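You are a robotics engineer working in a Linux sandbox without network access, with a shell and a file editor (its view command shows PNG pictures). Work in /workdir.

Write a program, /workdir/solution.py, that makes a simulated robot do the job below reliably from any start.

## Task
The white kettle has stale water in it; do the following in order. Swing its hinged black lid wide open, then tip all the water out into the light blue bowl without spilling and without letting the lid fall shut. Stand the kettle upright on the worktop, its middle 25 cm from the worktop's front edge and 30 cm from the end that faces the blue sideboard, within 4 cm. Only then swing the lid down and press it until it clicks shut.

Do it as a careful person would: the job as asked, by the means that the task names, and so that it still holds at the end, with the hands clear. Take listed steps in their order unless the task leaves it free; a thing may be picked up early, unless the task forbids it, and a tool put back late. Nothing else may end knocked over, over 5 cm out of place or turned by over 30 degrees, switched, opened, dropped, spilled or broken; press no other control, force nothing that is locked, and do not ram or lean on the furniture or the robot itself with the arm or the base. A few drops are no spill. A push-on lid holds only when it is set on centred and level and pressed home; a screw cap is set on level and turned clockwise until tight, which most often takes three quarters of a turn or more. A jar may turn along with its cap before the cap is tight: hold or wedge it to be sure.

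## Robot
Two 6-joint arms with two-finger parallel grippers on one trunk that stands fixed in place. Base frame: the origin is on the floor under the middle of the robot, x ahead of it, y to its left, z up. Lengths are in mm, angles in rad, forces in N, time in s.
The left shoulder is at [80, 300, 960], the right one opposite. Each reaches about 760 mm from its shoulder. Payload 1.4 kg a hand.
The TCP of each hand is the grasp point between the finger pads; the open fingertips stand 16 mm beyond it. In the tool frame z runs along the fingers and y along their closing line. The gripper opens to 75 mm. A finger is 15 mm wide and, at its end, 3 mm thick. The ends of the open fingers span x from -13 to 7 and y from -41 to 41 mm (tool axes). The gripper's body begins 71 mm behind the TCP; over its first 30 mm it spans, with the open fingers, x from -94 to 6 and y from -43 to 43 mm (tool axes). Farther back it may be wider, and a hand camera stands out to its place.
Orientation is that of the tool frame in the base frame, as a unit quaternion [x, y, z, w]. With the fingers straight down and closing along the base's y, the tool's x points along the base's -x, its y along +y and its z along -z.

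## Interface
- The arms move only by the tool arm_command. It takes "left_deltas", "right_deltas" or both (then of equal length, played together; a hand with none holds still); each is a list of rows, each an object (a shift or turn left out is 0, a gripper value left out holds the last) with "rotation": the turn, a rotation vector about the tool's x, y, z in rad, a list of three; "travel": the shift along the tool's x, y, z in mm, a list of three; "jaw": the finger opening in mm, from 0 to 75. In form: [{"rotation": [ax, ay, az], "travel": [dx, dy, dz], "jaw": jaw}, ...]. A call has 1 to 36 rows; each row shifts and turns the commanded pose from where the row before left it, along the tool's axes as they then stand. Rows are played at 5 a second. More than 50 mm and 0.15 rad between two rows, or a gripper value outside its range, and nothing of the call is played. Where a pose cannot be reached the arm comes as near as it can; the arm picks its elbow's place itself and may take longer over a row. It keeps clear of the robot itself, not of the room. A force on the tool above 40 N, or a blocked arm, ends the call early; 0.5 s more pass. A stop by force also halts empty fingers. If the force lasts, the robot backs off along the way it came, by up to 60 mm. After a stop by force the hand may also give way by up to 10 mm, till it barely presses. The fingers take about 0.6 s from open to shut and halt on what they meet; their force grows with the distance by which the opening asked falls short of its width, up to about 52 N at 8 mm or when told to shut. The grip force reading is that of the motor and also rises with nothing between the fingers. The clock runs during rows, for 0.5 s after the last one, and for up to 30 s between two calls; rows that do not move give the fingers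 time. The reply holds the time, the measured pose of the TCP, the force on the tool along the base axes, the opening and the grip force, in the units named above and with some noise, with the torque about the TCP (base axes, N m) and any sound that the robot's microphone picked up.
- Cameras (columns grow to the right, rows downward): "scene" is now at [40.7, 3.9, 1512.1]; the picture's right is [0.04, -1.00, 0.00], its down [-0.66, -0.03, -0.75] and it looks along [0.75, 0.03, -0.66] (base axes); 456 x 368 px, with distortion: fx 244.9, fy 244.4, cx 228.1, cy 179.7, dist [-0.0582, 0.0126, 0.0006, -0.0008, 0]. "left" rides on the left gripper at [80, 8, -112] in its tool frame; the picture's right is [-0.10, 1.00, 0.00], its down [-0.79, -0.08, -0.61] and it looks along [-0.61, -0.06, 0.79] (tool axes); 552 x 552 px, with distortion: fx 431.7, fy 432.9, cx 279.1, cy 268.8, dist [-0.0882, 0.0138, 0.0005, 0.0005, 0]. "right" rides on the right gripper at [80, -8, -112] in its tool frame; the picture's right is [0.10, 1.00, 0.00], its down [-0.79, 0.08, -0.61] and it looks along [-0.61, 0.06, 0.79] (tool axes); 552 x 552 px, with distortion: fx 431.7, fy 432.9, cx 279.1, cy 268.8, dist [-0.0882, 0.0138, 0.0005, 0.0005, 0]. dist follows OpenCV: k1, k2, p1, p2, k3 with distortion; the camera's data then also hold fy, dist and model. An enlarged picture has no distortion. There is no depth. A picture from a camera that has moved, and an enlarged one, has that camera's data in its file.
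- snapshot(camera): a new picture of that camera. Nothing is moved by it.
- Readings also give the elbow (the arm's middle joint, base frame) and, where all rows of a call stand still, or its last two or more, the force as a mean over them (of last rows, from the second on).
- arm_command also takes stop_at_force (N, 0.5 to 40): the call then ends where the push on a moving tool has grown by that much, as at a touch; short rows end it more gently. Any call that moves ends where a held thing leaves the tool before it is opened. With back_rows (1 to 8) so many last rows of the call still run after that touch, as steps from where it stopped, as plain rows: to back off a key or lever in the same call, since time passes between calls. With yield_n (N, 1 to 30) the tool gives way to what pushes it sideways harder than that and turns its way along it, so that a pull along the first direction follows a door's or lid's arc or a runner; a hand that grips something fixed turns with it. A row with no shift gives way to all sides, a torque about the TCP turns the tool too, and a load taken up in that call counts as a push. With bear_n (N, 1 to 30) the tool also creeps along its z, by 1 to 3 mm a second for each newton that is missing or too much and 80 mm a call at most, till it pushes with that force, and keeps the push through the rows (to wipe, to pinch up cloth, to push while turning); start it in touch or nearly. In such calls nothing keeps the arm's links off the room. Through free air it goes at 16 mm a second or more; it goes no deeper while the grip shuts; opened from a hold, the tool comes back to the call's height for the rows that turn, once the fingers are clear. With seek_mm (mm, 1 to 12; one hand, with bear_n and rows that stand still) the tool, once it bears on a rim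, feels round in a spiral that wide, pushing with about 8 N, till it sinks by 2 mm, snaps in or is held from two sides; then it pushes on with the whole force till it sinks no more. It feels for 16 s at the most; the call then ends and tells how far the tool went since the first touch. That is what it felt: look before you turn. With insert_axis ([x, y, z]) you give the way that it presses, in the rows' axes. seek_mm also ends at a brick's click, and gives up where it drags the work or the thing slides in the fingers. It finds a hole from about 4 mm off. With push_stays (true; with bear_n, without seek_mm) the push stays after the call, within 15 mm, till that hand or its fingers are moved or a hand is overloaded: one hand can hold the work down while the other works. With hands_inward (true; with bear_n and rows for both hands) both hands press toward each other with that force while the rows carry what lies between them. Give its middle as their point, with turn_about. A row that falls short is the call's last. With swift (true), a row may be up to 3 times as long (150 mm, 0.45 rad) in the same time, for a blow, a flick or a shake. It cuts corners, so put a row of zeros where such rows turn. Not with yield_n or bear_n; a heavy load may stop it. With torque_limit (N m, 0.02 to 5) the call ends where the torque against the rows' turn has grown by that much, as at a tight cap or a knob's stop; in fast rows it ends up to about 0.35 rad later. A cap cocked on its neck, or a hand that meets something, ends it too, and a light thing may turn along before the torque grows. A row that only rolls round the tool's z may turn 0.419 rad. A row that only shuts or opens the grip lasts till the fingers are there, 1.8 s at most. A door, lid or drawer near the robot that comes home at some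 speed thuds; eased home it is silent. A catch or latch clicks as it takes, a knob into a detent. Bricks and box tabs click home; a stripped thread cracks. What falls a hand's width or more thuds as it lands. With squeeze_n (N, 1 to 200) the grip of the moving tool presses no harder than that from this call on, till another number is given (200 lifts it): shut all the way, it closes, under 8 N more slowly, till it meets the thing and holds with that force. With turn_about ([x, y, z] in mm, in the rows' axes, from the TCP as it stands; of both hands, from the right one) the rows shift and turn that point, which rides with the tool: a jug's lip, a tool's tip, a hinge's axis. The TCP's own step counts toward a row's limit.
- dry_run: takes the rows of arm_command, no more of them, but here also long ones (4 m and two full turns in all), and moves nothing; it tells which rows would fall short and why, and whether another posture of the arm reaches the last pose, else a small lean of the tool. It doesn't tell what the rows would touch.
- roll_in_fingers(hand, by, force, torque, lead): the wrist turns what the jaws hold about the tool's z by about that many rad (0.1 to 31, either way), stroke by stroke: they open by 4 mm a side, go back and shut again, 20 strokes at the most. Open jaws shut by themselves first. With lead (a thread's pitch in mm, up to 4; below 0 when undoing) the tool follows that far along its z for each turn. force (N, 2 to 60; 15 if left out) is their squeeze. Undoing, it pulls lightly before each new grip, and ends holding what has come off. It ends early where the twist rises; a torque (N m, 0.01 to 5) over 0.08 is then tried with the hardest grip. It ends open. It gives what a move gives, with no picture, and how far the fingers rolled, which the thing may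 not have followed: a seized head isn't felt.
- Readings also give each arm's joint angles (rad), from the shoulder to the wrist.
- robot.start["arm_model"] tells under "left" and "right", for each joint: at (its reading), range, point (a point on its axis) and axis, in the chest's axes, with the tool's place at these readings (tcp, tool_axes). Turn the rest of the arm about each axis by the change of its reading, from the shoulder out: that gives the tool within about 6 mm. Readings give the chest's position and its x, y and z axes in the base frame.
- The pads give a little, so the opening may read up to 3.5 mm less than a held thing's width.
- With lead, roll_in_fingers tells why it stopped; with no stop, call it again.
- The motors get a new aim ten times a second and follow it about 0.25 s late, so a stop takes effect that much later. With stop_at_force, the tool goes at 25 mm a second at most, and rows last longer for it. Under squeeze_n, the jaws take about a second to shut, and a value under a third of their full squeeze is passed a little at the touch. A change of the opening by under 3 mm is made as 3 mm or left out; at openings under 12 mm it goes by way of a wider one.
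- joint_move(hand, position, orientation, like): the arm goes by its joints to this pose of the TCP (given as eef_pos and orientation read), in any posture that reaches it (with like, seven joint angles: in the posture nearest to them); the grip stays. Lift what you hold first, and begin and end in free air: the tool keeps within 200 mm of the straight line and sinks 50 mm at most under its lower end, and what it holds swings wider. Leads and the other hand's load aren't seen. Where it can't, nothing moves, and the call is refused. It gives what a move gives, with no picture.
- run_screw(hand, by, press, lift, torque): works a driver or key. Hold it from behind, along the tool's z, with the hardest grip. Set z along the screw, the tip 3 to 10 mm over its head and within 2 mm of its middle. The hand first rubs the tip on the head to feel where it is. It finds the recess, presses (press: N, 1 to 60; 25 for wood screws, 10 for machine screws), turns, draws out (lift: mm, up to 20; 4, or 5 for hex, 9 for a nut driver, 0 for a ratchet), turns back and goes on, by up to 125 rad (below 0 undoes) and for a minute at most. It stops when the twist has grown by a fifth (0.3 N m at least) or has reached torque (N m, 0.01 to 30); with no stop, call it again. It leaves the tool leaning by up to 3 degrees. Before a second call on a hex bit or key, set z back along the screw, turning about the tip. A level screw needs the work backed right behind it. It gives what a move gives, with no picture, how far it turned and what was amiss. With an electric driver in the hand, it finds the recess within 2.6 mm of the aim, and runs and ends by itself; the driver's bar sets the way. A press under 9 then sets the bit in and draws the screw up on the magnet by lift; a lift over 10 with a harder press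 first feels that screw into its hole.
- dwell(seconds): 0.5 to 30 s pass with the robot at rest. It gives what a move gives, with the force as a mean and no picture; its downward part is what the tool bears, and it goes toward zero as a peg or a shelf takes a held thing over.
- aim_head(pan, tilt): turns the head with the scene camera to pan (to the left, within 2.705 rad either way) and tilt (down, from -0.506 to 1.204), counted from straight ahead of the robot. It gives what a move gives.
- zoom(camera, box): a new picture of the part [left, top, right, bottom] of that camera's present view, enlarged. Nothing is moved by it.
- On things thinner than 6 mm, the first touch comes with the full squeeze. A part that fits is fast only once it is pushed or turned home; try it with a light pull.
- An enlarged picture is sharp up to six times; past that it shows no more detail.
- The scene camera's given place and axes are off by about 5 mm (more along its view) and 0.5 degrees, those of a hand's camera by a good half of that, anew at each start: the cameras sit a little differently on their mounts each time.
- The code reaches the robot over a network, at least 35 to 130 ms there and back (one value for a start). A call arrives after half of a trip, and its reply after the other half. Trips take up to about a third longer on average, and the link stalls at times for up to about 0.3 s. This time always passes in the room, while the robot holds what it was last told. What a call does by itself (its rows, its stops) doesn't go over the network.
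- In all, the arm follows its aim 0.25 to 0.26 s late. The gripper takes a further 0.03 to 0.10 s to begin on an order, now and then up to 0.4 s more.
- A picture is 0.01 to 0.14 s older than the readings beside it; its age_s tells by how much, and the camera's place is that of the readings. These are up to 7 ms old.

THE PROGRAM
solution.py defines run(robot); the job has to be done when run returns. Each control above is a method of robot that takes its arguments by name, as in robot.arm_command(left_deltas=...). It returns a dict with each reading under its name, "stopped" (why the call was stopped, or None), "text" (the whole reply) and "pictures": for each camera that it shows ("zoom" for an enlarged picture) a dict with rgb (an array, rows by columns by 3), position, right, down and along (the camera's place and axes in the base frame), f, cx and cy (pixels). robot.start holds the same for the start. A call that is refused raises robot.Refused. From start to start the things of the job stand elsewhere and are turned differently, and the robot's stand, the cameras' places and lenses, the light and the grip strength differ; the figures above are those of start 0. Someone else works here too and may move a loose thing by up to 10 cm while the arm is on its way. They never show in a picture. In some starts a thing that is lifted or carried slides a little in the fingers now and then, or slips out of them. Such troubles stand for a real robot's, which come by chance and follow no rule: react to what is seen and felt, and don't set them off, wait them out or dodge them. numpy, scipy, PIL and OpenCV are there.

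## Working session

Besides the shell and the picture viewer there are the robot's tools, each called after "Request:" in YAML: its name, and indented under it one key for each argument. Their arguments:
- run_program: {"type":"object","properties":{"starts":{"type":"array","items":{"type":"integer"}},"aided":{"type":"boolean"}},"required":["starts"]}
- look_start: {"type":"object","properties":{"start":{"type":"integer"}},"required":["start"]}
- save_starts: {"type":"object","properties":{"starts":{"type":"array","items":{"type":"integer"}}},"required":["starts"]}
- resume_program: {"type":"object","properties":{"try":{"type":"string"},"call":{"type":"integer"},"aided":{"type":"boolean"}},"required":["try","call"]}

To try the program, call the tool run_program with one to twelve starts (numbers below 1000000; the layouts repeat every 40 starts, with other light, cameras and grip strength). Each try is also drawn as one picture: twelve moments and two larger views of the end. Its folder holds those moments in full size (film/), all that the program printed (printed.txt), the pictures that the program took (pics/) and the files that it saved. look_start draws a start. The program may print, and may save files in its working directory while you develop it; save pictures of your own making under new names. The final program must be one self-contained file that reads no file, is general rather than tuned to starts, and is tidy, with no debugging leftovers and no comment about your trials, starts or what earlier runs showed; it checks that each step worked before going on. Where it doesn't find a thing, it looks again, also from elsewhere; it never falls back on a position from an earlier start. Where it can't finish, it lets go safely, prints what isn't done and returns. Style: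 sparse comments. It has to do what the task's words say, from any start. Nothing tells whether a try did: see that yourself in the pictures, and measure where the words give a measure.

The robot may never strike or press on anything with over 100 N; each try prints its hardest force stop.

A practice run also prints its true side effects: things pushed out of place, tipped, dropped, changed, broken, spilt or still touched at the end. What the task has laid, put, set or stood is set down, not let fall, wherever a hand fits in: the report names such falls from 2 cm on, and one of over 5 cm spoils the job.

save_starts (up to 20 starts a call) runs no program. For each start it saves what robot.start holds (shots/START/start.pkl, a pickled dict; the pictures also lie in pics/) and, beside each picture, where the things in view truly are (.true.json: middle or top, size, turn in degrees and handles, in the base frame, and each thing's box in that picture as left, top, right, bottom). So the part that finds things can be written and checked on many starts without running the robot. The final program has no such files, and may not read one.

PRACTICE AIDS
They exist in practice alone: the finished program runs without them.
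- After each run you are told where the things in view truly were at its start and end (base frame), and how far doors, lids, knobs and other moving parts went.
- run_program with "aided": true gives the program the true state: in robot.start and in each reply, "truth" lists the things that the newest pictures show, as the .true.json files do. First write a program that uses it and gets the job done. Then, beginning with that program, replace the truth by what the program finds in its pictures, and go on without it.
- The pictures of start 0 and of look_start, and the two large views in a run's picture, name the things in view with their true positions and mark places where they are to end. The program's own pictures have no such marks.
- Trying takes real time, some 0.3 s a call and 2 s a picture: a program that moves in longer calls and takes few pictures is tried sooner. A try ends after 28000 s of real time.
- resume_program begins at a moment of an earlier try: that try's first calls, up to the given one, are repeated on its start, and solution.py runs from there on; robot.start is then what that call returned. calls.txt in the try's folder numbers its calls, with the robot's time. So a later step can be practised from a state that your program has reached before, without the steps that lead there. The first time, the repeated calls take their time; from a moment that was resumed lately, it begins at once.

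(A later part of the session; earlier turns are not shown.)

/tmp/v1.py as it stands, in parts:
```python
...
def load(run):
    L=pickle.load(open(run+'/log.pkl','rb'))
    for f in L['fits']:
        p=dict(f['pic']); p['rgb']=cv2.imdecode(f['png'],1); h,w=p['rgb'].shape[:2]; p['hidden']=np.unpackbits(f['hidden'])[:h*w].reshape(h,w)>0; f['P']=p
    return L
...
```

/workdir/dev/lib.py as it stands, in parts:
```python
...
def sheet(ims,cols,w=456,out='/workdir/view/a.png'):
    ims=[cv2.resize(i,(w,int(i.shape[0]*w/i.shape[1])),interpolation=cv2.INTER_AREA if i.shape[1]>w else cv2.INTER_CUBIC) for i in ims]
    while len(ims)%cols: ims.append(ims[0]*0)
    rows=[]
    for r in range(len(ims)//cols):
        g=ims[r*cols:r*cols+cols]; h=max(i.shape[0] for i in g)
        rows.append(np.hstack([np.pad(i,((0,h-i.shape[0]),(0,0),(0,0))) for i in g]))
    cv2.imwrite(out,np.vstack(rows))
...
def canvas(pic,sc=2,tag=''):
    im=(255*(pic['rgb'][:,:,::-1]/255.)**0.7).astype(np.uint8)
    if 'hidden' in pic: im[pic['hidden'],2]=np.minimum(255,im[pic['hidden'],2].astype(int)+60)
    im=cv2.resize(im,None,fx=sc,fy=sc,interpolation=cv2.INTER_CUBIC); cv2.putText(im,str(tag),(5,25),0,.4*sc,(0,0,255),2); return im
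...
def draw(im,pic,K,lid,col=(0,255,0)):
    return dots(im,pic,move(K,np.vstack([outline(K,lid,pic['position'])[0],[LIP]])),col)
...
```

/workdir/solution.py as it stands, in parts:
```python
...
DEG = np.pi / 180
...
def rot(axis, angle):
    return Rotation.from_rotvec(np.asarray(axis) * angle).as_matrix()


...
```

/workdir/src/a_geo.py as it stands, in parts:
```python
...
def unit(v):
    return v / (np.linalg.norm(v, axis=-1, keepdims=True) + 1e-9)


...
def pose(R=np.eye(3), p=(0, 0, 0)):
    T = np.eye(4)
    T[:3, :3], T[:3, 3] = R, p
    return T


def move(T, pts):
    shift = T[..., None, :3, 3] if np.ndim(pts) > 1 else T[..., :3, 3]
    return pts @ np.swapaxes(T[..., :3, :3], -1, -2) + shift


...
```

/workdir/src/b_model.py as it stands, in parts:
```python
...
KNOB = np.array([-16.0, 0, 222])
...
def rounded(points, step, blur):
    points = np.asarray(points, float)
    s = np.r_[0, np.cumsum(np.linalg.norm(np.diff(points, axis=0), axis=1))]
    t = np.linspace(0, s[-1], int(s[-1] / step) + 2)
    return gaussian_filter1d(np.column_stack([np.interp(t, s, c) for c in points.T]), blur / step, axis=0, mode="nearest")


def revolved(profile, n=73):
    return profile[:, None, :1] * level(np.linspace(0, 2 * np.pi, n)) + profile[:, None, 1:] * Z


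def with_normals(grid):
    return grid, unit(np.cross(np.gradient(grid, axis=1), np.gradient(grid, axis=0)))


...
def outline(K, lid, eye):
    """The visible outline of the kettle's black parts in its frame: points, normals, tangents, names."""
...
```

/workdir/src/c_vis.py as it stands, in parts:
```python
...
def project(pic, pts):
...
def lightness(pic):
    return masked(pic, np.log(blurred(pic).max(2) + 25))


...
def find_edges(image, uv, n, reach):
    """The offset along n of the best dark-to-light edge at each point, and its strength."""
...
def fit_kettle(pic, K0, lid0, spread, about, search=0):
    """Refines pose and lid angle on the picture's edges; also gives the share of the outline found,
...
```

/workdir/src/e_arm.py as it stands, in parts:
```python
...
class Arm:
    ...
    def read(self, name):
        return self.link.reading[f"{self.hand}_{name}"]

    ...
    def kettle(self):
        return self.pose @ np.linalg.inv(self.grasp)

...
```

View /workdir/view/a.png

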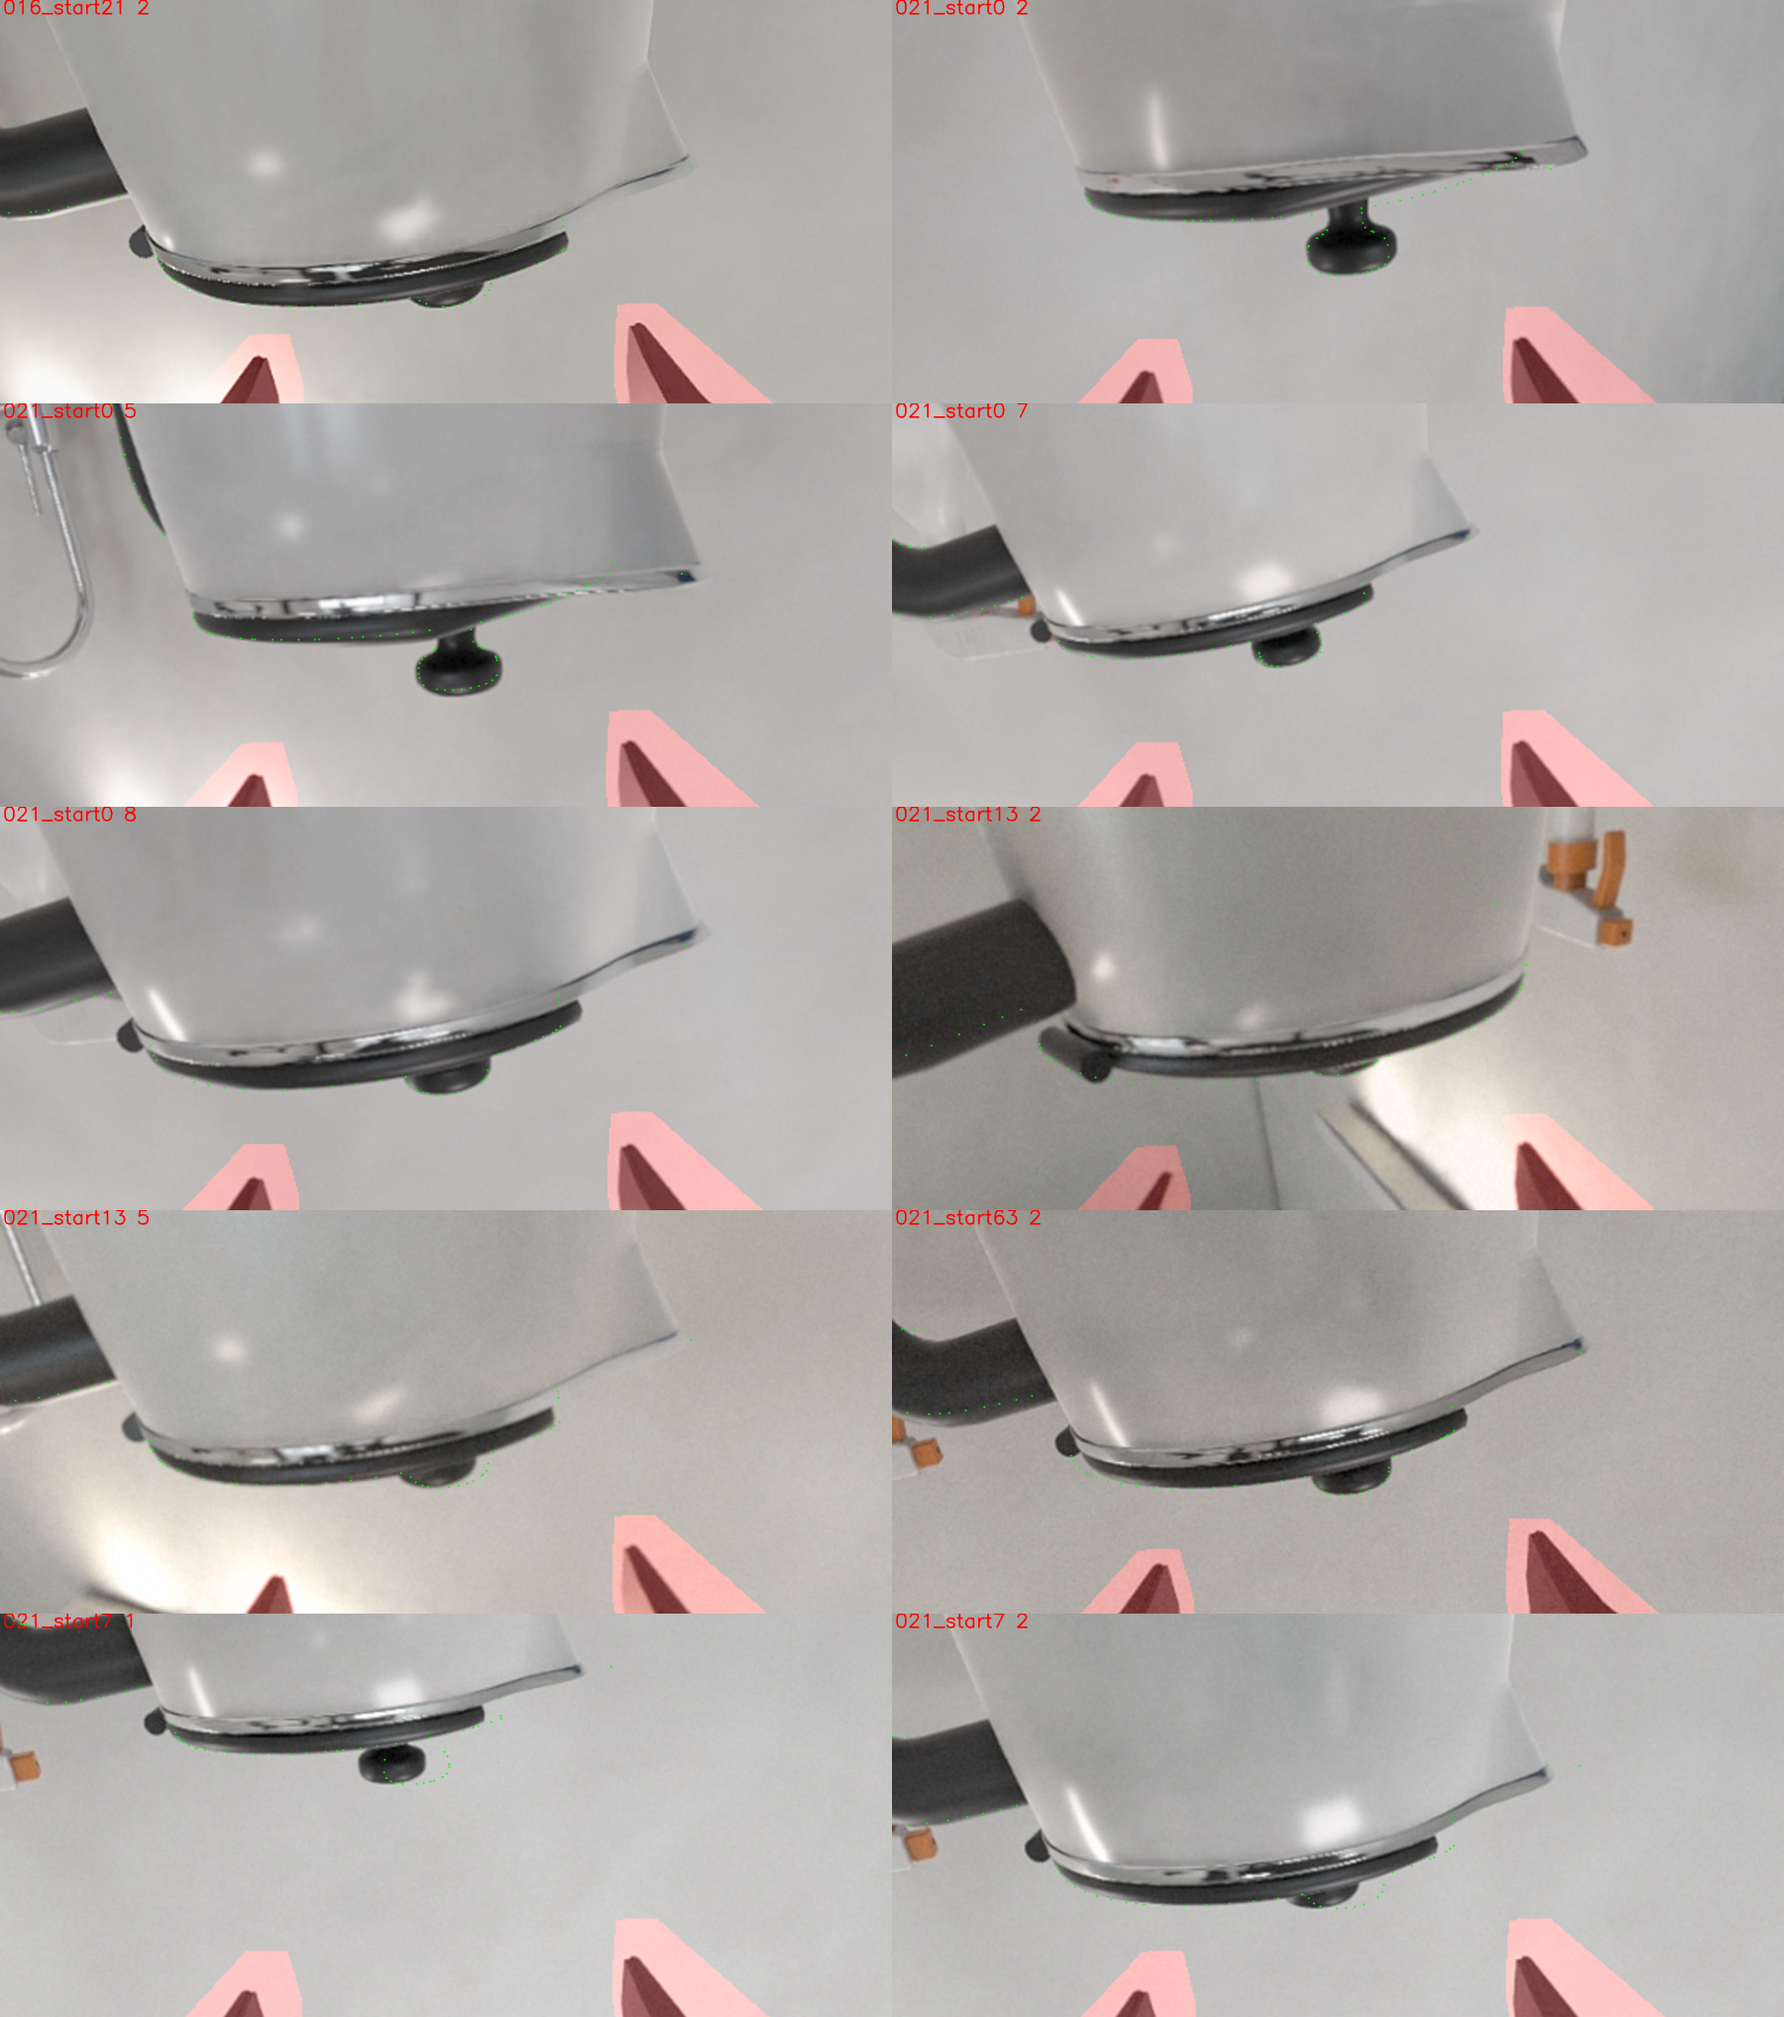

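```bash
cd /workdir && cat > /tmp/h3.py <<'E'
exec(open('/workdir/dev/lib.py').read())
S=pickle.load(open('/tmp/set.pkl','rb')); ims=[]; rng=np.random.default_rng(0)
for f in S:
    t=f['tries'][0]
    if (f['run'],f['i']) not in [('021_start7',1),('021_start7',2),('021_start0',7),('021_start0',8),('021_start0',2),('021_start0',5),('021_start63',2),('021_start13',2),('021_start13',5),('016_start21',2)]: continue
    fits=[]; kn=lambda K: move(K,KNOB); K1=t['K']
    for k in range(40):
        R=rot(rng.normal(size=3)*0.04,1); c=kn(K1); ray=unit(c-f['P']['position'])
        K0=pose(R,c-R@c+ray*rng.normal()*9+rng.normal(size=3)*1.5)@K1
        fits.append(fit_kettle(f['P'],K0,0,[20]*3+[0.1]*3+[0.001],c,12))
    fits.sort(key=lambda F:-F.share); F=fits[0]
    T=readT if 0 else None
    print(f['run'],f['i'],f"old {t['share']:.2f}",'shares',np.round([F.share for F in fits[:6]],2),'knob',[(kn(F.kettle)-kn(K1)).round() for F in fits[:3]],'rot vs K0',np.degrees(Rotation.from_matrix(F.kettle[:3,:3]@t['K0'][:3,:3].T).as_rotvec()).round(1))
    im=canvas(f['P'],3,f"{f['run']} {f['i']}"); draw(im,f['P'],F.kettle,F.lid); ims.append(im[:750])
sheet(ims,2,w=900)
E
python3 /tmp/h3.py
```

```text
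016_start21 2 old 0.61 shares [0.76 0.75 0.74 0.74 0.74 0.74] knob [array([ 2., -3.,  2.]), array([ 4., -4.,  2.]), array([ 3., -3.,  2.])] rot vs K0 [ 0.3 -0.1  0.9]
021_start0 2 old 0.49 shares [0.53 0.53 0.53 0.53 0.53 0.53] knob [array([-3., -0., -0.]), array([-4., -1., -1.]), array([-11.,  -9.,  -4.])] rot vs K0 [-0.5 -0.1 -1.6]
021_start0 5 old 0.49 shares [0.64 0.64 0.62 0.62 0.61 0.61] knob [array([ 2., -2.,  4.]), array([ 2., -2.,  4.]), array([ 1., -1.,  3.])] rot vs K0 [ 1.4  0.2 -0.4]
021_start0 7 old 0.73 shares [0.78 0.77 0.75 0.75 0.75 0.75] knob [array([ 3., -2.,  4.]), array([ 3., -2.,  4.]), array([ 2., -2.,  4.])] rot vs K0 [-0.3 -2.7 -4.1]
021_start0 8 old 0.66 shares [0.76 0.74 0.73 0.73 0.73 0.72] knob [array([-1., -1.,  3.]), array([-1., -0.,  3.]), array([-0.,  0.,  3.])] rot vs K0 [ 2.2 -0.7 -2.6]
021_start13 2 old 0.54 shares [0.68 0.68 0.67 0.66 0.65 0.63] knob [array([  7., -11.,   3.]), array([  7., -11.,   3.]), array([ 10., -13.,   5.])] rot vs K0 [ 0.3  0.1 -2. ]
021_start13 5 old 0.54 shares [0.78 0.78 0.76 0.75 0.75 0.75] knob [array([ 5., -7.,  3.]), array([ 5., -7.,  3.]), array([ 4., -7.,  3.])] rot vs K0 [ 0.4  0.5 -0.6]
021_start63 2 old 0.49 shares [0.72 0.72 0.71 0.7  0.69 0.69] knob [array([17.,  5.,  7.]), array([16.,  4.,  7.]), array([18.,  5.,  8.])] rot vs K0 [-1.2 -1.8  0.9]
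021_start7 1 old 0.51 shares [0.72 0.72 0.71 0.71 0.71 0.71] knob [array([20., -4.,  4.]), array([20., -4.,  4.]), array([22., -4.,  4.])] rot vs K0 [ 2.4  3.  -2.4]
021_start7 2 old 0.47 shares [0.7  0.69 0.69 0.67 0.66 0.66] knob [array([16., -3.,  5.]), array([16., -3.,  6.]), array([17., -3.,  6.])] rot vs K0 [ 1.7  0.6 -5.9]
```

View /workdir/view/a.png

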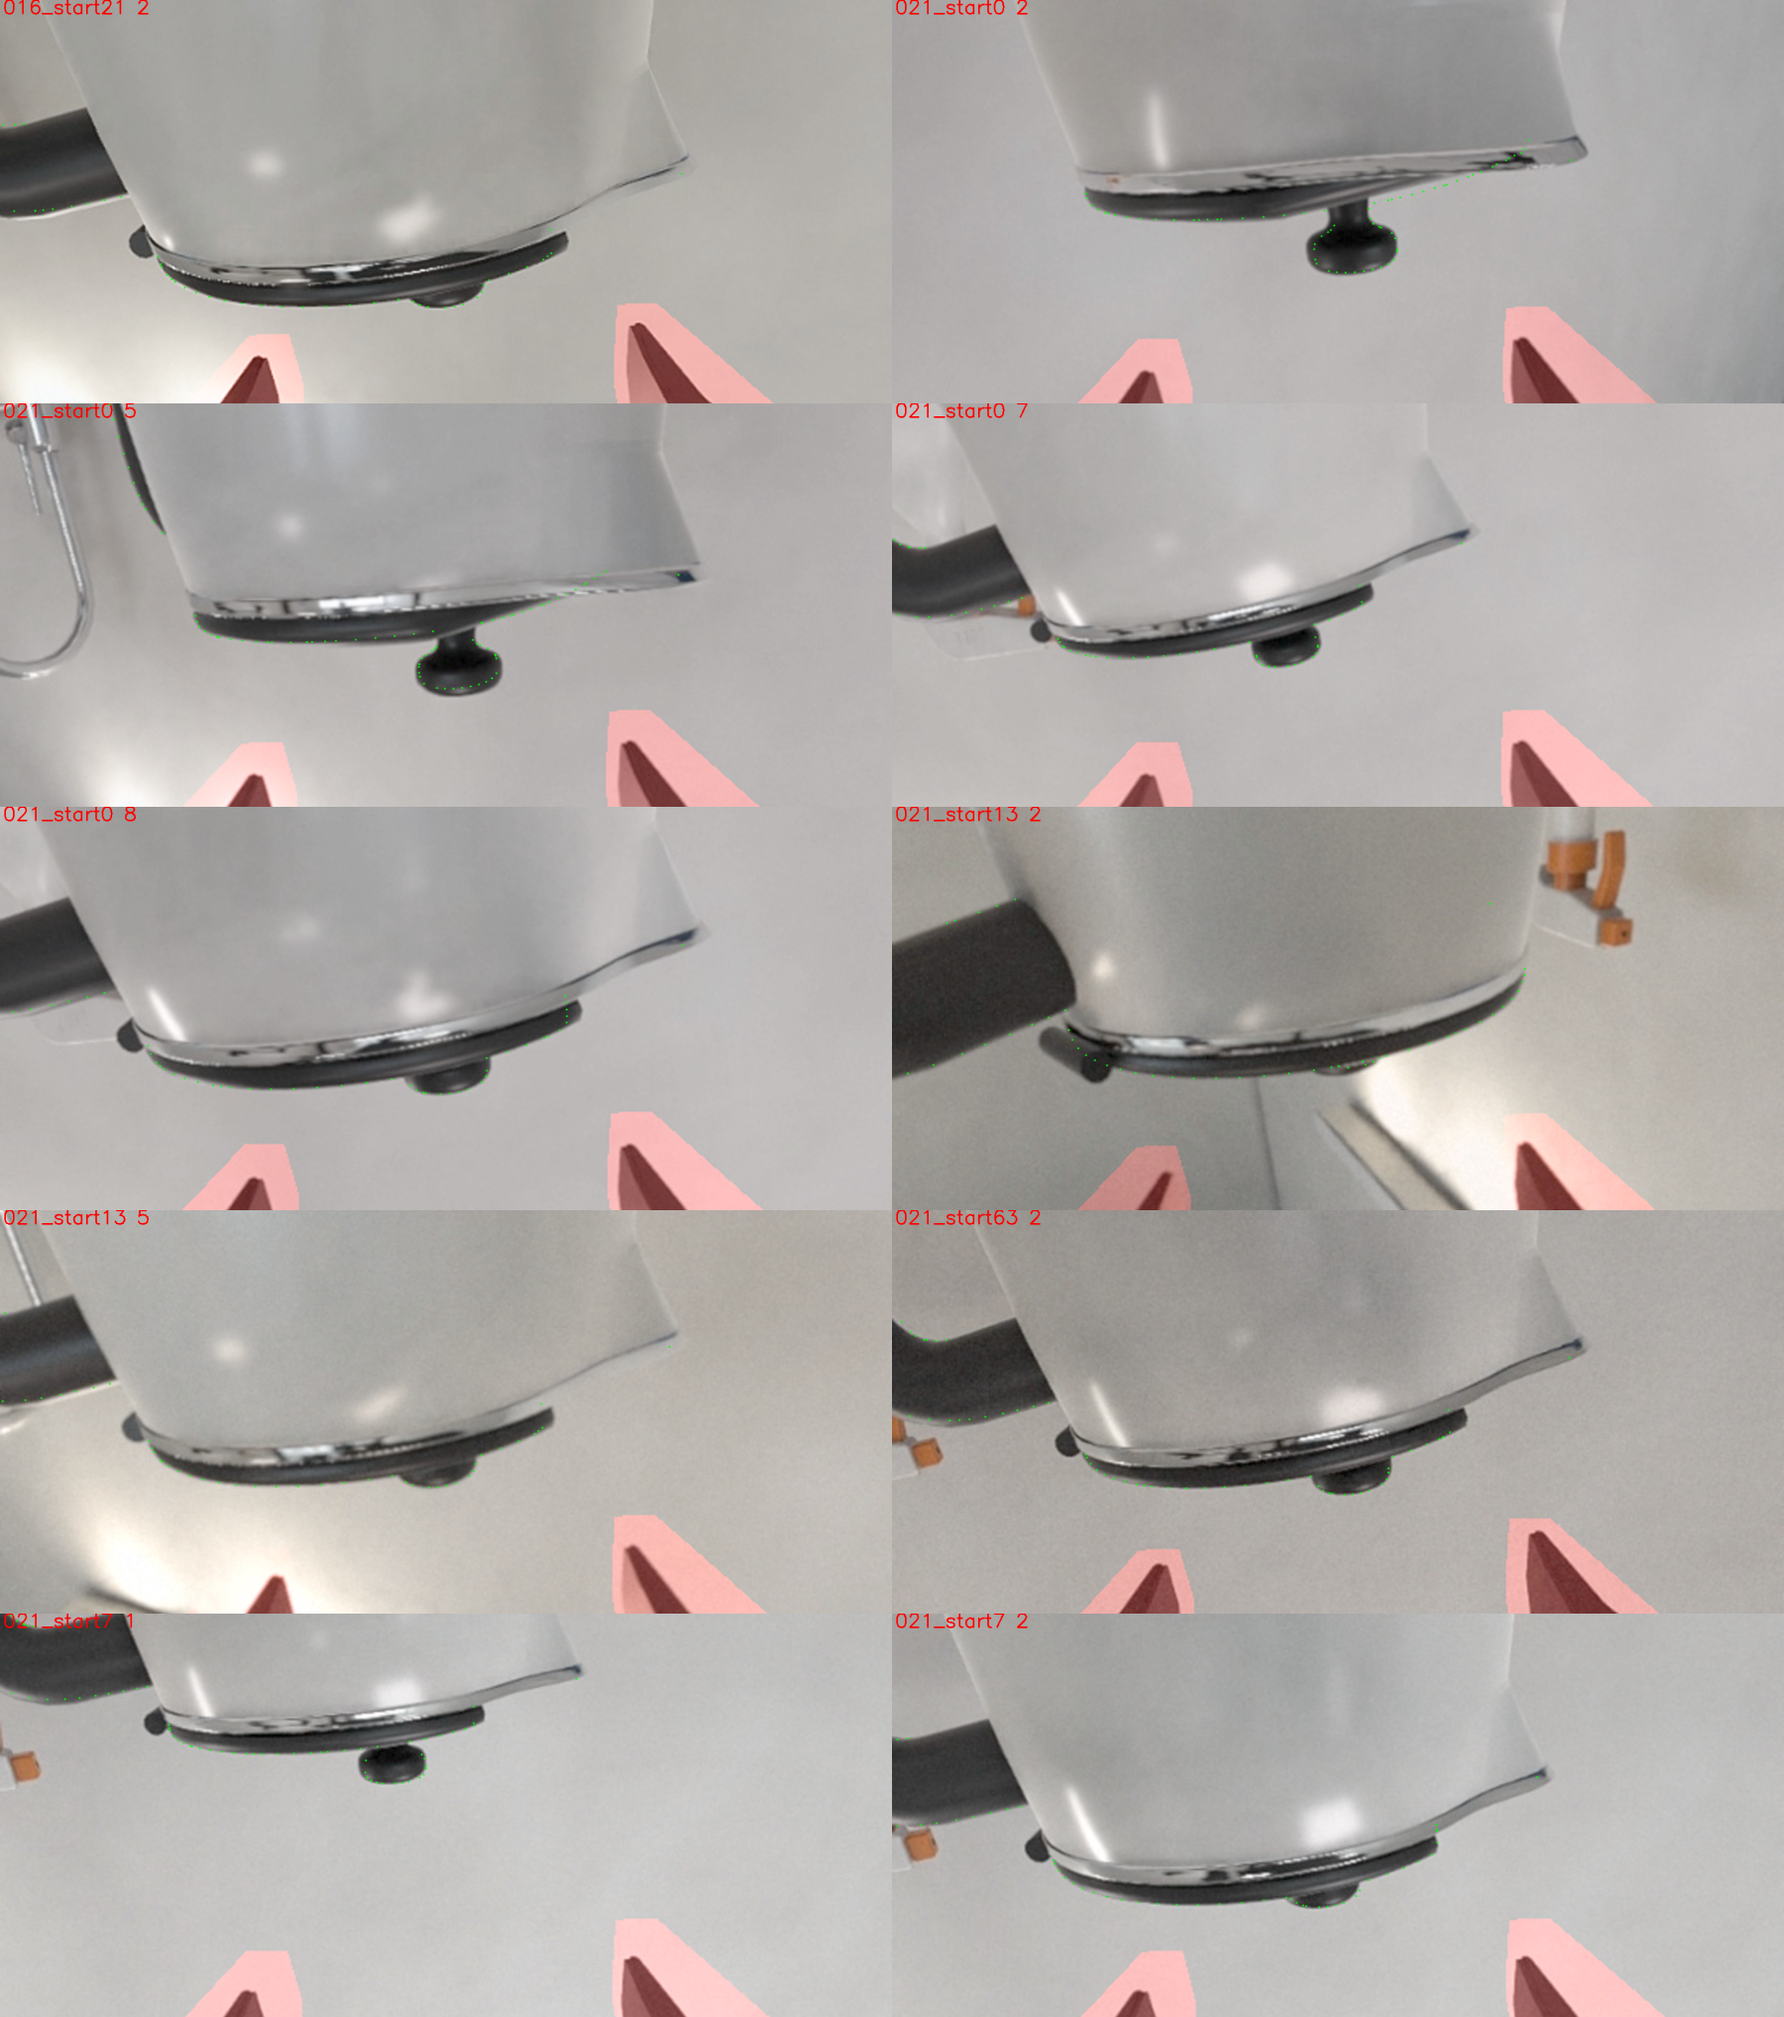

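```bash
cd /workdir && sed -n 7,24p runs/021_start7/printed.txt | cut -c1-150; sed -n 7,24p runs/021_start63/printed.txt | cut -c1-150; for s in 7 63 0 13; do python3 -c "
import json;d=json.load(open('runs/021_start$s/pics/000_left.json'));print(d)"; done; python3 -c "
import pickle
S=pickle.load(open('/tmp/set.pkl','rb'))
for f in S:
    if f['i']==1: print(f['run'],{k:v for k,v in f['P'].items() if k not in('rgb','hidden','position','right','down','along')})
"
```

```text
  find_worktop [426. 457.] score 0.76 0.0
  find_bowl [ 638. -207.] score 0.55 [639.0, -210.0, 951.0]
LOOK K(579,237,0 y-73 t0) lid 0 shares [0.8, 0.6, 0.59] goal [676. 157.] off 114 ready 0.80 | true (584,231,0 y-73 t0) lid -0.0
OPEN_LID 
   #10 t22 l 16r p[ 425  206 1141] e[1 1 3][0 0 0] ld0.00 lag3 F[3 0 2] w75.1
   #11 t23 l 4r p[ 450  214 1134] e[-3  0 -4][0 1 0] ld0.00 lag5 F[-3  1 -1] w75.1
  hand fit share 0.51 moved [  2  -8 -19][ 1  3 -1] lid 0
   #13 t25 l 4r p[ 508  225 1116] e[-3  0 -3][0 0 0] ld0.00 lag5 F[-3  1 -2] w75.1
  hand fit share 0.47 moved [1 1 0][ 0 -1  0] lid 0
   #15 t27 l 4r p[ 547  237 1114] e[-3 -1 -3][0 1 0] ld0.00 lag5 F[-5  1 -2] w41.9
   #16 t28 l 4r p[ 575  245 1116] e[0 0 1][0 0 0] ld0.00 lag3 F[-8  1 -3] w41.9
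   #17 t30 l 1r p[ 576  244 1119] e[ 1 -1  4][ 0 -1  0] ld0.00 lag3 F[-2  0  0] w22.0
   #18 t34 l 17r p[ 588  211 1164] e[1 1 6][-1 -2 -1] ld0.00 lag4 F[-3  0 -1] w22.0
   #19 t38 l 17r p[ 605  159 1176] e[ 3  2 11][-1 -2 -1] ld0.00 lag10 F[-2  2  0] w21.4
   #20 t39 l 4r p[ 605  159 1176] e[0 0 0][0 0 0] ld0.00 lag0 F[0 0 0] w21.4
   #21 t40 l 1r p[ 605  159 1176] e[0 0 0][0 0 0] ld0.00 lag0 F[-1  1  0] w45.5
   #22 t42 l 6r p[ 514  129 1172] e[ 4  0 -5][0 0 0] ld0.00 lag6 F[ 6 -4  2] w45.5
   #23 t44 l 4r p[ 426  101 1174] e[ 2 -1 -3][0 0 0] ld0.00 lag4 F[ 5 -4  2] w45.5
  find_worktop [423. 356.] score 0.65 0.5
  find_bowl [ 666. -226.] score 0.52 [666.0, -234.0, 951.0]
LOOK K(535,192,0 y-75 t0) lid 0 shares [0.8, 0.79, 0.58] goal [676.  58.] off 182 ready 1.00 | true (541,183,0 y-75 t0) lid -0.0
OPEN_LID 
   #10 t22 l 17r p[ 377  167 1205] e[-1  2 -4][1 1 0] ld0.00 lag4 F[-1  3 -3] w75.1
   #11 t24 l 4r p[ 406  174 1142] e[-1  1  4][0 0 0] ld0.00 lag5 F[0 0 2] w75.1
  hand fit share 0.57 moved [  0 -15  -3][-3  1 -3] lid -0
   #13 t25 l 4r p[ 462  178 1132] e[-3  1 -2][0 0 0] ld0.00 lag3 F[-3  0 -2] w75.1
  hand fit share 0.49 moved [ 1  3 -2][0 0 0] lid -0
   #15 t27 l 4r p[ 502  189 1127] e[-3  1 -3][0 0 0] ld0.00 lag4 F[-3  0 -2] w41.9
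   #16 t28 l 4r p[ 528  195 1128] e[0 1 0][0 0 0] ld0.00 lag4 F[-3  2 -1] w41.9
   #17 t30 l 1r p[ 529  196 1129] e[0 1 1][0 0 0] ld0.00 lag4 F[-3  1  0] w22.9
   #18 t34 l 17r p[ 538  165 1172] e[ 0  3 -2][0 0 1] ld0.00 lag6 F[-1  2 -1] w22.9
   #19 t38 l 17r p[ 551  113 1183] e[ 1  5 -2][-2 -1  1] ld0.00 lag7 F[-3  4 -2] w22.9
   #20 t39 l 4r p[ 550  115 1183] e[0 2 0][0 0 0] ld0.00 lag2 F[ 2 -2  2] w22.9
   #21 t40 l 1r p[ 550  115 1183] e[0 2 0][0 0 0] ld0.00 lag2 F[ 2 -1  2] w44.8
   #22 t42 l 6r p[ 458   84 1181] e[ 3 -1 -5][1 1 0] ld0.00 lag6 F[ 3 -4  2] w44.8
   #23 t43 l 4r p[ 371   57 1251] e[ 3 -3 -7][1 0 0] ld0.00 lag8 F[ 0 -1 -1] w44.8
{'position': [224.1, 307.4, 1001.1], 'right': [0.107, 0.9943, 0.0061], 'down': [0.7919, -0.089, 0.6041], 'along': [0.6012, -0.0598, -0.7968], 'f': 431.7, 'cx': 279.1, 'cy': 268.8, 'fy': 432.9, 'dist': [-0.0882, 0.0138, 0.0005, 0.0005, 0], 'model': 'radial', 'age_s': 0.039}
{'position': [226.4, 309.2, 996.7], 'right': [0.097, 0.9952, 0.0093], 'down': [0.7848, -0.0822, 0.6143], 'along': [0.6121, -0.0522, -0.789], 'f': 431.7, 'cx': 279.1, 'cy': 268.8, 'fy': 432.9, 'dist': [-0.0882, 0.0138, 0.0005, 0.0005, 0], 'model': 'radial', 'age_s': 0.025}
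{'position': [226.7, 308.8, 996.4], 'right': [0.1024, 0.9947, 0.0083], 'down': [0.7824, -0.0857, 0.6169], 'along': [0.6143, -0.0567, -0.787], 'f': 431.7, 'cx': 279.1, 'cy': 268.8, 'fy': 432.9, 'dist': [-0.0882, 0.0138, 0.0005, 0.0005, 0], 'model': 'radial', 'age_s': 0.037}
{'position': [226.0, 308.9, 997.8], 'right': [0.0988, 0.9951, 0.0065], 'down': [0.786, -0.082, 0.6127], 'along': [0.6102, -0.0554, -0.7903], 'f': 431.7, 'cx': 279.1, 'cy': 268.8, 'fy': 432.9, 'dist': [-0.0882, 0.0138, 0.0005, 0.0005, 0], 'model': 'radial', 'age_s': 0.122}
016_start21 {'f': 431.7, 'cx': 279.1, 'cy': 268.8, 'fy': 432.9, 'dist': array([-0.0882,  0.0138,  0.0005,  0.0005,  0.    ]), 'model': 'radial', 'age_s': 0.033}
021_start0 {'f': 431.7, 'cx': 279.1, 'cy': 268.8, 'fy': 432.9, 'dist': array([-0.0882,  0.0138,  0.0005,  0.0005,  0.    ]), 'model': 'radial', 'age_s': 0.05}
021_start13 {'f': 431.7, 'cx': 279.1, 'cy': 268.8, 'fy': 432.9, 'dist': array([-0.0882,  0.0138,  0.0005,  0.0005,  0.    ]), 'model': 'radial', 'age_s': 0.102}
021_start63 {'f': 431.7, 'cx': 279.1, 'cy': 268.8, 'fy': 432.9, 'dist': array([-0.0882,  0.0138,  0.0005,  0.0005,  0.    ]), 'model': 'radial', 'age_s': 0.016}
021_start7 {'f': 431.7, 'cx': 279.1, 'cy': 268.8, 'fy': 432.9, 'dist': array([-0.0882,  0.0138,  0.0005,  0.0005,  0.    ]), 'model': 'radial', 'age_s': 0.032}
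022_start13 {'f': 431.7, 'cx': 279.1, 'cy': 268.8, 'fy': 432.9, 'dist': array([-0.0882,  0.0138,  0.0005,  0.0005,  0.    ]), 'model': 'radial', 'age_s': 0.125}
```

```bash
cd /workdir && cat > dev/calib.py <<'E'
exec(open('/workdir/dev/lib.py').read())
from scipy.spatial import cKDTree
S=pickle.load(open('/tmp/set.pkl','rb')); rng=np.random.default_rng(0)
P0=dict(R=58.8,cut=42.1,zc=208.9,drop=7.5,ex=2.0,zb=195,kr=11.2,k0=219.5,k1=225.5,k2=227.5,sr=4.6,s1=216,hz0=176,hx1=120.9,hz1=181.7,hx2=128.1,hz2=45.8,hz3=35,blur=21,tr=11.4,rr=78,rz=15.3)
def build(p):
    global HANDLE,PARTS
    H=rounded([[52,0,p['hz0']],[p['hx1'],0,p['hz1']],[p['hx2'],0,p['hz2']],[66,0,p['hz3']]],0.25,p['blur'])
    HANDLE=H[np.linspace(0,len(H)-1,49).astype(int)]
    a=np.linspace(0,2*np.pi,25)[:,None]; across=np.cross(Y,unit(np.gradient(HANDLE,axis=0)))
    handle=HANDLE[:,None]+p['tr']*(np.cos(a)*across[:,None]+np.sin(a)*Y)
    dome=[[p['R']*u,p['zc']-p['drop']*u**p['ex']] for u in np.linspace(1,0.01,8)]
    lid=revolved(rounded([[53,p['zb']],[p['R'],p['zb']]]+dome,1.5,1.2))
    lid[...,:2]*=np.minimum(1,p['cut']/p['R']/np.maximum(-np.cos(np.linspace(0,2*np.pi,73)),0.01))[:,None]
    knob=revolved(rounded([[p['sr'],207],[p['sr'],p['s1']],[p['kr'],p['k0']],[p['kr'],p['k1']],[0.1,p['k2']]],0.7,1.5),25)
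    ring=revolved(rounded([[73,0],[p['rr'],0],[p['rr'],15.3]],1.5,1))
    PARTS={"handle":with_normals(handle),"lid":with_normals(lid),"knob":with_normals(knob+KNOB*X),"ring":with_normals(ring)}
def depth_in(pts,lid,_d=depth_in):
    b,h,pl=_d(pts,lid); return b,h+1,pl+2
def geom(pic,K,lid):
    pts,normals,tangents,names=outline(K,lid,pic['position']); uv=project(pic,move(K,pts))
    n=unit((project(pic,move(K,pts+tangents))-uv)[:,::-1]*[1,-1]); n*=np.sign(((project(pic,move(K,pts+normals))-uv)*n).sum(1,keepdims=True))
    return pts,uv,n,names
build(P0); V=[]; seen={}
for f in S:
    t=f['tries'][0]; tl=f['truth']['kettle lid']['now']; t=max(f['tries'],key=lambda t:t['share'])
    if t['search']==15: continue
    if t['search'] and abs(t['lid0']/DEG-tl)>20: continue
    key=(f['run'],t['search'],round(tl),tuple(np.round(move(np.linalg.inv(t['K']),np.array(f['P']['position']))[:1]/30)))
    if key in seen: continue
    seen[key]=1; K1=t['K']; c=move(K1,KNOB); lid=max(tl,0)*DEG; fits=[]
    for k in range(10 if t['search'] else 1):
        R=rot(rng.normal(size=3)*0.03*(k>0),1); K0=pose(R,c-R@c+unit(c-f['P']['position'])*rng.normal()*9*(k>0))@K1
        fits.append(fit_kettle(f['P'],K0,lid,[20]*3+[0.1]*3+[0.001],c,12) if t['search'] else fit_kettle(f['P'],K0,lid,[9]*3+[0.01]*2+[0.1,0.001],c,0))
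    F=max(fits,key=lambda F:F.share); V.append(dict(f=f,pic=f['P'],im=lightness(f['P']),K=F.kettle,lid=lid,hand=t['search']>0,K1=K1,share=F.share))
print(len(V),np.round([v['share'] for v in V],2))
p=dict(P0); keys=[k for k in P0 if k not in('rz','zb')]; sig=np.array([0.5 if k=='ex' else 2.0 for k in keys]); h=sig*0.25
for it in range(7):
    build(p)
    for v in V:
        pts,uv,n,names=geom(v['pic'],v['K'],v['lid']); d,st=find_edges(v['im'],uv,n,5 if it<3 else 3); ok=(st>0.3)&(names!='seam')
        v['t']=(uv+n*d[:,None])[ok]; v['n']=n[ok]; v['names']=names[ok]
    def res(v,K):
        pts,uv,n,names=geom(v['pic'],K,v['lid']); j=cKDTree(np.c_[uv,n*10]).query(np.c_[v['t'],v['n']*10])[1]
        return ((uv[j]-v['t'])*unit(n[j]+v['n'])).sum(1),pts[j]
    A=np.diag(1/sig**2); b=np.array([(p[k]-P0[k]) for k in keys])/sig**2; store=[]
    for v in V: v['r'],v['pts']=res(v,v['K']); v['J']=[]
    for k,hk in zip(keys,h):
        rr=[]
        for s in (1,-1):
            build({**p,k:p[k]+s*hk}); rr.append([res(v,v['K'])[0] for v in V])
        for v,a_,b_ in zip(V,*rr): v['J'].append(np.clip((a_-b_)/2/hk,-6,6))
    build(p)
    for v in V:
        c=move(v['K'],KNOB); W=move(v['K'],v['pts']); uv=project(v['pic'],W)
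        Jp=np.column_stack([((project(v['pic'],W+1e-3*e)-uv)*v['n']).sum(1)/1e-3 for e in np.eye(3)]+[((project(v['pic'],W+1e-5*np.cross(e,W-c))-uv)*v['n']).sum(1)/1e-5 for e in np.eye(3)])
        w=1/(1+(v['r']/(2.0 if it<3 else 1.2))**2)**2/2; Jm=np.array(v['J']).T
        ref=v['K1'] if v['hand'] else v['f']['true']; x=np.r_[c-move(ref,KNOB),Rotation.from_matrix(v['K'][:3,:3]@ref[:3,:3].T).as_rotvec()]
        pr=1/np.array([40]*3+[0.08]*3 if v['hand'] else [7]*3+[0.015]*3)**2
        App=Jp.T@(Jp*w[:,None])+np.diag(pr); bp=Jp.T@(w*v['r'])+pr*x; Apm=Jp.T@(Jm*w[:,None])
        A+=Jm.T@(Jm*w[:,None])-Apm.T@np.linalg.solve(App,Apm); b+=Jm.T@(w*v['r'])-Apm.T@np.linalg.solve(App,bp); store.append((App,bp,Apm,c))
    dm=-np.linalg.solve(A,b)
    for k,d in zip(keys,dm): p[k]+=d
    for v,(App,bp,Apm,c) in zip(V,store):
        dx=-np.linalg.solve(App,bp+Apm@dm); R=rot(dx[3:],1); v['K']=pose(R,c-R@c+dx[:3])@v['K']
    print(it,'med',[round(float(np.median(abs(np.concatenate([v['r'] for v in V if v['hand']==hh])))),2) for hh in (True,False)],{k:round(float(p[k]),1) for k in keys},flush=True)
build(p); ims=[]
for v in V:
    ref=v['f']['tries'][0]['K0'] if v['hand'] else v['f']['true']; kn=lambda K: move(K,KNOB); ray=unit(kn(ref)-v['pic']['position'])
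    print(v['f']['run'],v['f']['i'],v['hand'],'d ray %.1f'%((kn(v['K'])-kn(ref))@ray),'knob',kn(v['K']).round(),'true',kn(v['f']['true']).round(),'med %.2f'%np.median(abs(v['r'])))
    if (v['f']['run'],v['f']['i']) in [('021_start7',1),('021_start7',2),('021_start0',7),('021_start0',8),('021_start0',2),('021_start0',5),('021_start63',2),('021_start13',2),('021_start13',5),('016_start21',2)]:
        im=canvas(v['pic'],3,f"{v['f']['run']} {v['f']['i']}"); draw(im,v['pic'],v['K'],v['lid']); ims.append(im[:750])
sheet(ims,2,w=900)
E
time python3 dev/calib.py
```

```text
37 [0.86 0.74 0.71 0.82 0.69 0.64 0.85 0.71 0.66 0.71 0.79 0.7  0.85 0.8  0.84 0.74 0.7  0.86 0.71 0.61 0.79 0.77 0.74 0.82 0.61 0.64 0.81 0.67 0.67 0.64 0.81 0.71 0.66 0.68 0.83 0.75 0.67]
0 med [0.55, 0.37] {'R': 58.6, 'cut': 43.2, 'zc': 208.7, 'drop': 7.3, 'ex': 2.0, 'kr': 11.4, 'k0': 218.5, 'k1': 225.2, 'k2': 228.7, 'sr': 5.0, 's1': 215.4, 'hz0': 176.4, 'hx1': 119.7, 'hz1': 183.4, 'hx2': 128.8, 'hz2': 47.1, 'hz3': 34.7, 'blur': 21.6, 'tr': 11.3, 'rr': 78.0}
1 med [0.44, 0.35] {'R': 58.6, 'cut': 44.0, 'zc': 208.8, 'drop': 7.5, 'ex': 1.9, 'kr': 11.7, 'k0': 218.3, 'k1': 225.1, 'k2': 229.0, 'sr': 5.2, 's1': 215.6, 'hz0': 176.5, 'hx1': 119.3, 'hz1': 184.1, 'hx2': 129.3, 'hz2': 47.4, 'hz3': 34.5, 'blur': 21.6, 'tr': 11.3, 'rr': 78.2}
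2 med [0.4, 0.35] {'R': 58.6, 'cut': 44.4, 'zc': 208.6, 'drop': 7.2, 'ex': 2.0, 'kr': 11.8, 'k0': 218.6, 'k1': 225.2, 'k2': 229.1, 'sr': 5.1, 's1': 215.6, 'hz0': 176.6, 'hx1': 119.0, 'hz1': 184.5, 'hx2': 129.4, 'hz2': 47.5, 'hz3': 34.8, 'blur': 21.8, 'tr': 11.3, 'rr': 78.2}
3 med [0.39, 0.34] {'R': 58.5, 'cut': 44.5, 'zc': 208.6, 'drop': 7.2, 'ex': 1.9, 'kr': 11.8, 'k0': 218.6, 'k1': 225.2, 'k2': 229.2, 'sr': 5.2, 's1': 215.7, 'hz0': 176.6, 'hx1': 119.0, 'hz1': 184.3, 'hx2': 129.4, 'hz2': 47.6, 'hz3': 34.6, 'blur': 21.5, 'tr': 11.3, 'rr': 78.2}
4 med [0.36, 0.34] {'R': 58.5, 'cut': 44.6, 'zc': 208.5, 'drop': 7.1, 'ex': 1.9, 'kr': 11.9, 'k0': 218.6, 'k1': 225.2, 'k2': 229.2, 'sr': 5.2, 's1': 215.8, 'hz0': 176.7, 'hx1': 118.9, 'hz1': 184.3, 'hx2': 129.4, 'hz2': 47.7, 'hz3': 34.5, 'blur': 21.4, 'tr': 11.3, 'rr': 78.2}
5 med [0.34, 0.34] {'R': 58.5, 'cut': 44.7, 'zc': 208.4, 'drop': 6.9, 'ex': 1.9, 'kr': 11.9, 'k0': 218.6, 'k1': 225.2, 'k2': 229.2, 'sr': 5.2, 's1': 215.7, 'hz0': 176.6, 'hx1': 118.9, 'hz1': 184.3, 'hx2': 129.4, 'hz2': 47.7, 'hz3': 34.5, 'blur': 21.4, 'tr': 11.3, 'rr': 78.2}
6 med [0.32, 0.34] {'R': 58.5, 'cut': 44.7, 'zc': 208.5, 'drop': 7.0, 'ex': 1.9, 'kr': 11.9, 'k0': 218.6, 'k1': 225.2, 'k2': 229.3, 'sr': 5.2, 's1': 215.7, 'hz0': 176.6, 'hx1': 118.9, 'hz1': 184.3, 'hx2': 129.4, 'hz2': 47.7, 'hz3': 34.5, 'blur': 21.3, 'tr': 11.3, 'rr': 78.2}
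016_start21 0 False d ray 6.2 knob [ 575.  121. 1130.] true [ 569.  117. 1132.] med 0.37
016_start21 1 True d ray 5.4 knob [ 580.  117. 1122.] true [ 569.  117. 1132.] med 0.32
016_start21 2 True d ray 3.5 knob [ 579.  116. 1125.] true [ 569.  117. 1132.] med 0.25
016_start21 3 False d ray 1.7 knob [ 574.  118. 1134.] true [ 571.  117. 1132.] med 0.30
016_start21 4 True d ray -7.6 knob [ 577.  117. 1113.] true [ 571.  117. 1132.] med 0.31
016_start21 5 True d ray -2.3 knob [ 580.  114. 1115.] true [ 571.  117. 1132.] med 0.32
016_start21 21 False d ray 5.0 knob [ 679.  133. 1131.] true [ 675.  128. 1132.] med 0.37
016_start21 22 True d ray 3.9 knob [ 684.  129. 1124.] true [ 675.  128. 1132.] med 0.35
016_start21 23 True d ray 2.2 knob [ 684.  130. 1126.] true [ 675.  128. 1132.] med 0.43
021_start0 0 False d ray -6.7 knob [ 563.  289. 1141.] true [ 569.  282. 1132.] med 0.22
021_start0 1 True d ray -10.9 knob [ 572.  277. 1135.] true [ 569.  282. 1132.] med 0.20
021_start0 2 True d ray -4.5 knob [ 571.  280. 1139.] true [ 569.  282. 1132.] med 0.26
021_start0 3 False d ray -2.9 knob [ 578.  293. 1141.] true [ 581.  283. 1132.] med 0.30
021_start0 4 True d ray -0.0 knob [ 571.  279. 1147.] true [ 581.  283. 1132.] med 0.39
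021_start0 6 False d ray -0.4 knob [ 586.  267. 1139.] true [ 587.  256. 1132.] med 0.38
021_start0 7 True d ray 0.3 knob [ 586.  249. 1154.] true [ 587.  256. 1132.] med 0.24
021_start0 8 True d ray -3.0 knob [ 584.  252. 1151.] true [ 587.  256. 1132.] med 0.45
021_start13 0 False d ray 10.4 knob [ 655.   63. 1125.] true [ 647.   65. 1132.] med 0.36
021_start13 1 True d ray 6.7 knob [ 658.   56. 1132.] true [ 647.   65. 1132.] med 0.37
021_start13 2 True d ray -0.2 knob [ 652.   65. 1129.] true [ 647.   65. 1132.] med 0.36
021_start13 3 False d ray 7.0 knob [ 655.   83. 1126.] true [ 650.   83. 1132.] med 0.37
021_start13 4 True d ray 16.2 knob [ 666.   77. 1135.] true [ 650.   83. 1132.] med 0.27
021_start13 5 True d ray 8.2 knob [ 664.   75. 1137.] true [ 650.   83. 1132.] med 0.25
021_start13 6 False d ray 4.5 knob [ 660.   79. 1129.] true [ 657.   81. 1132.] med 0.34
021_start13 7 True d ray -2.0 knob [ 653.   81. 1137.] true [ 657.   81. 1132.] med 0.36
021_start13 8 True d ray -0.2 knob [ 655.   79. 1137.] true [ 657.   81. 1132.] med 0.35
021_start63 0 False d ray 1.9 knob [ 533.  207. 1128.] true [ 537.  198. 1132.] med 0.25
021_start63 1 True d ray 15.5 knob [ 550.  196. 1134.] true [ 537.  198. 1132.] med 0.29
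021_start63 2 True d ray 16.4 knob [ 546.  198. 1133.] true [ 537.  198. 1132.] med 0.31
021_start63 3 False d ray -0.1 knob [ 533.  207. 1130.] true [ 538.  199. 1132.] med 0.34
021_start7 0 False d ray 0.9 knob [ 577.  252. 1131.] true [ 579.  246. 1132.] med 0.40
021_start7 1 True d ray 14.0 knob [ 598.  239. 1117.] true [ 579.  246. 1132.] med 0.29
021_start7 2 True d ray 18.5 knob [ 595.  241. 1119.] true [ 579.  246. 1132.] med 0.28
021_start7 3 False d ray -1.8 knob [ 576.  251. 1134.] true [ 579.  246. 1132.] med 0.42
022_start13 0 False d ray 4.4 knob [ 660.   79. 1129.] true [ 657.   81. 1132.] med 0.33
022_start13 1 True d ray 2.4 knob [ 655.   85. 1141.] true [ 657.   81. 1132.] med 0.40
022_start13 2 True d ray 2.0 knob [ 658.   81. 1140.] true [ 657.   81. 1132.] med 0.49
real	4m23.504s
user	3m33.787s
sys	0m49.825s
```

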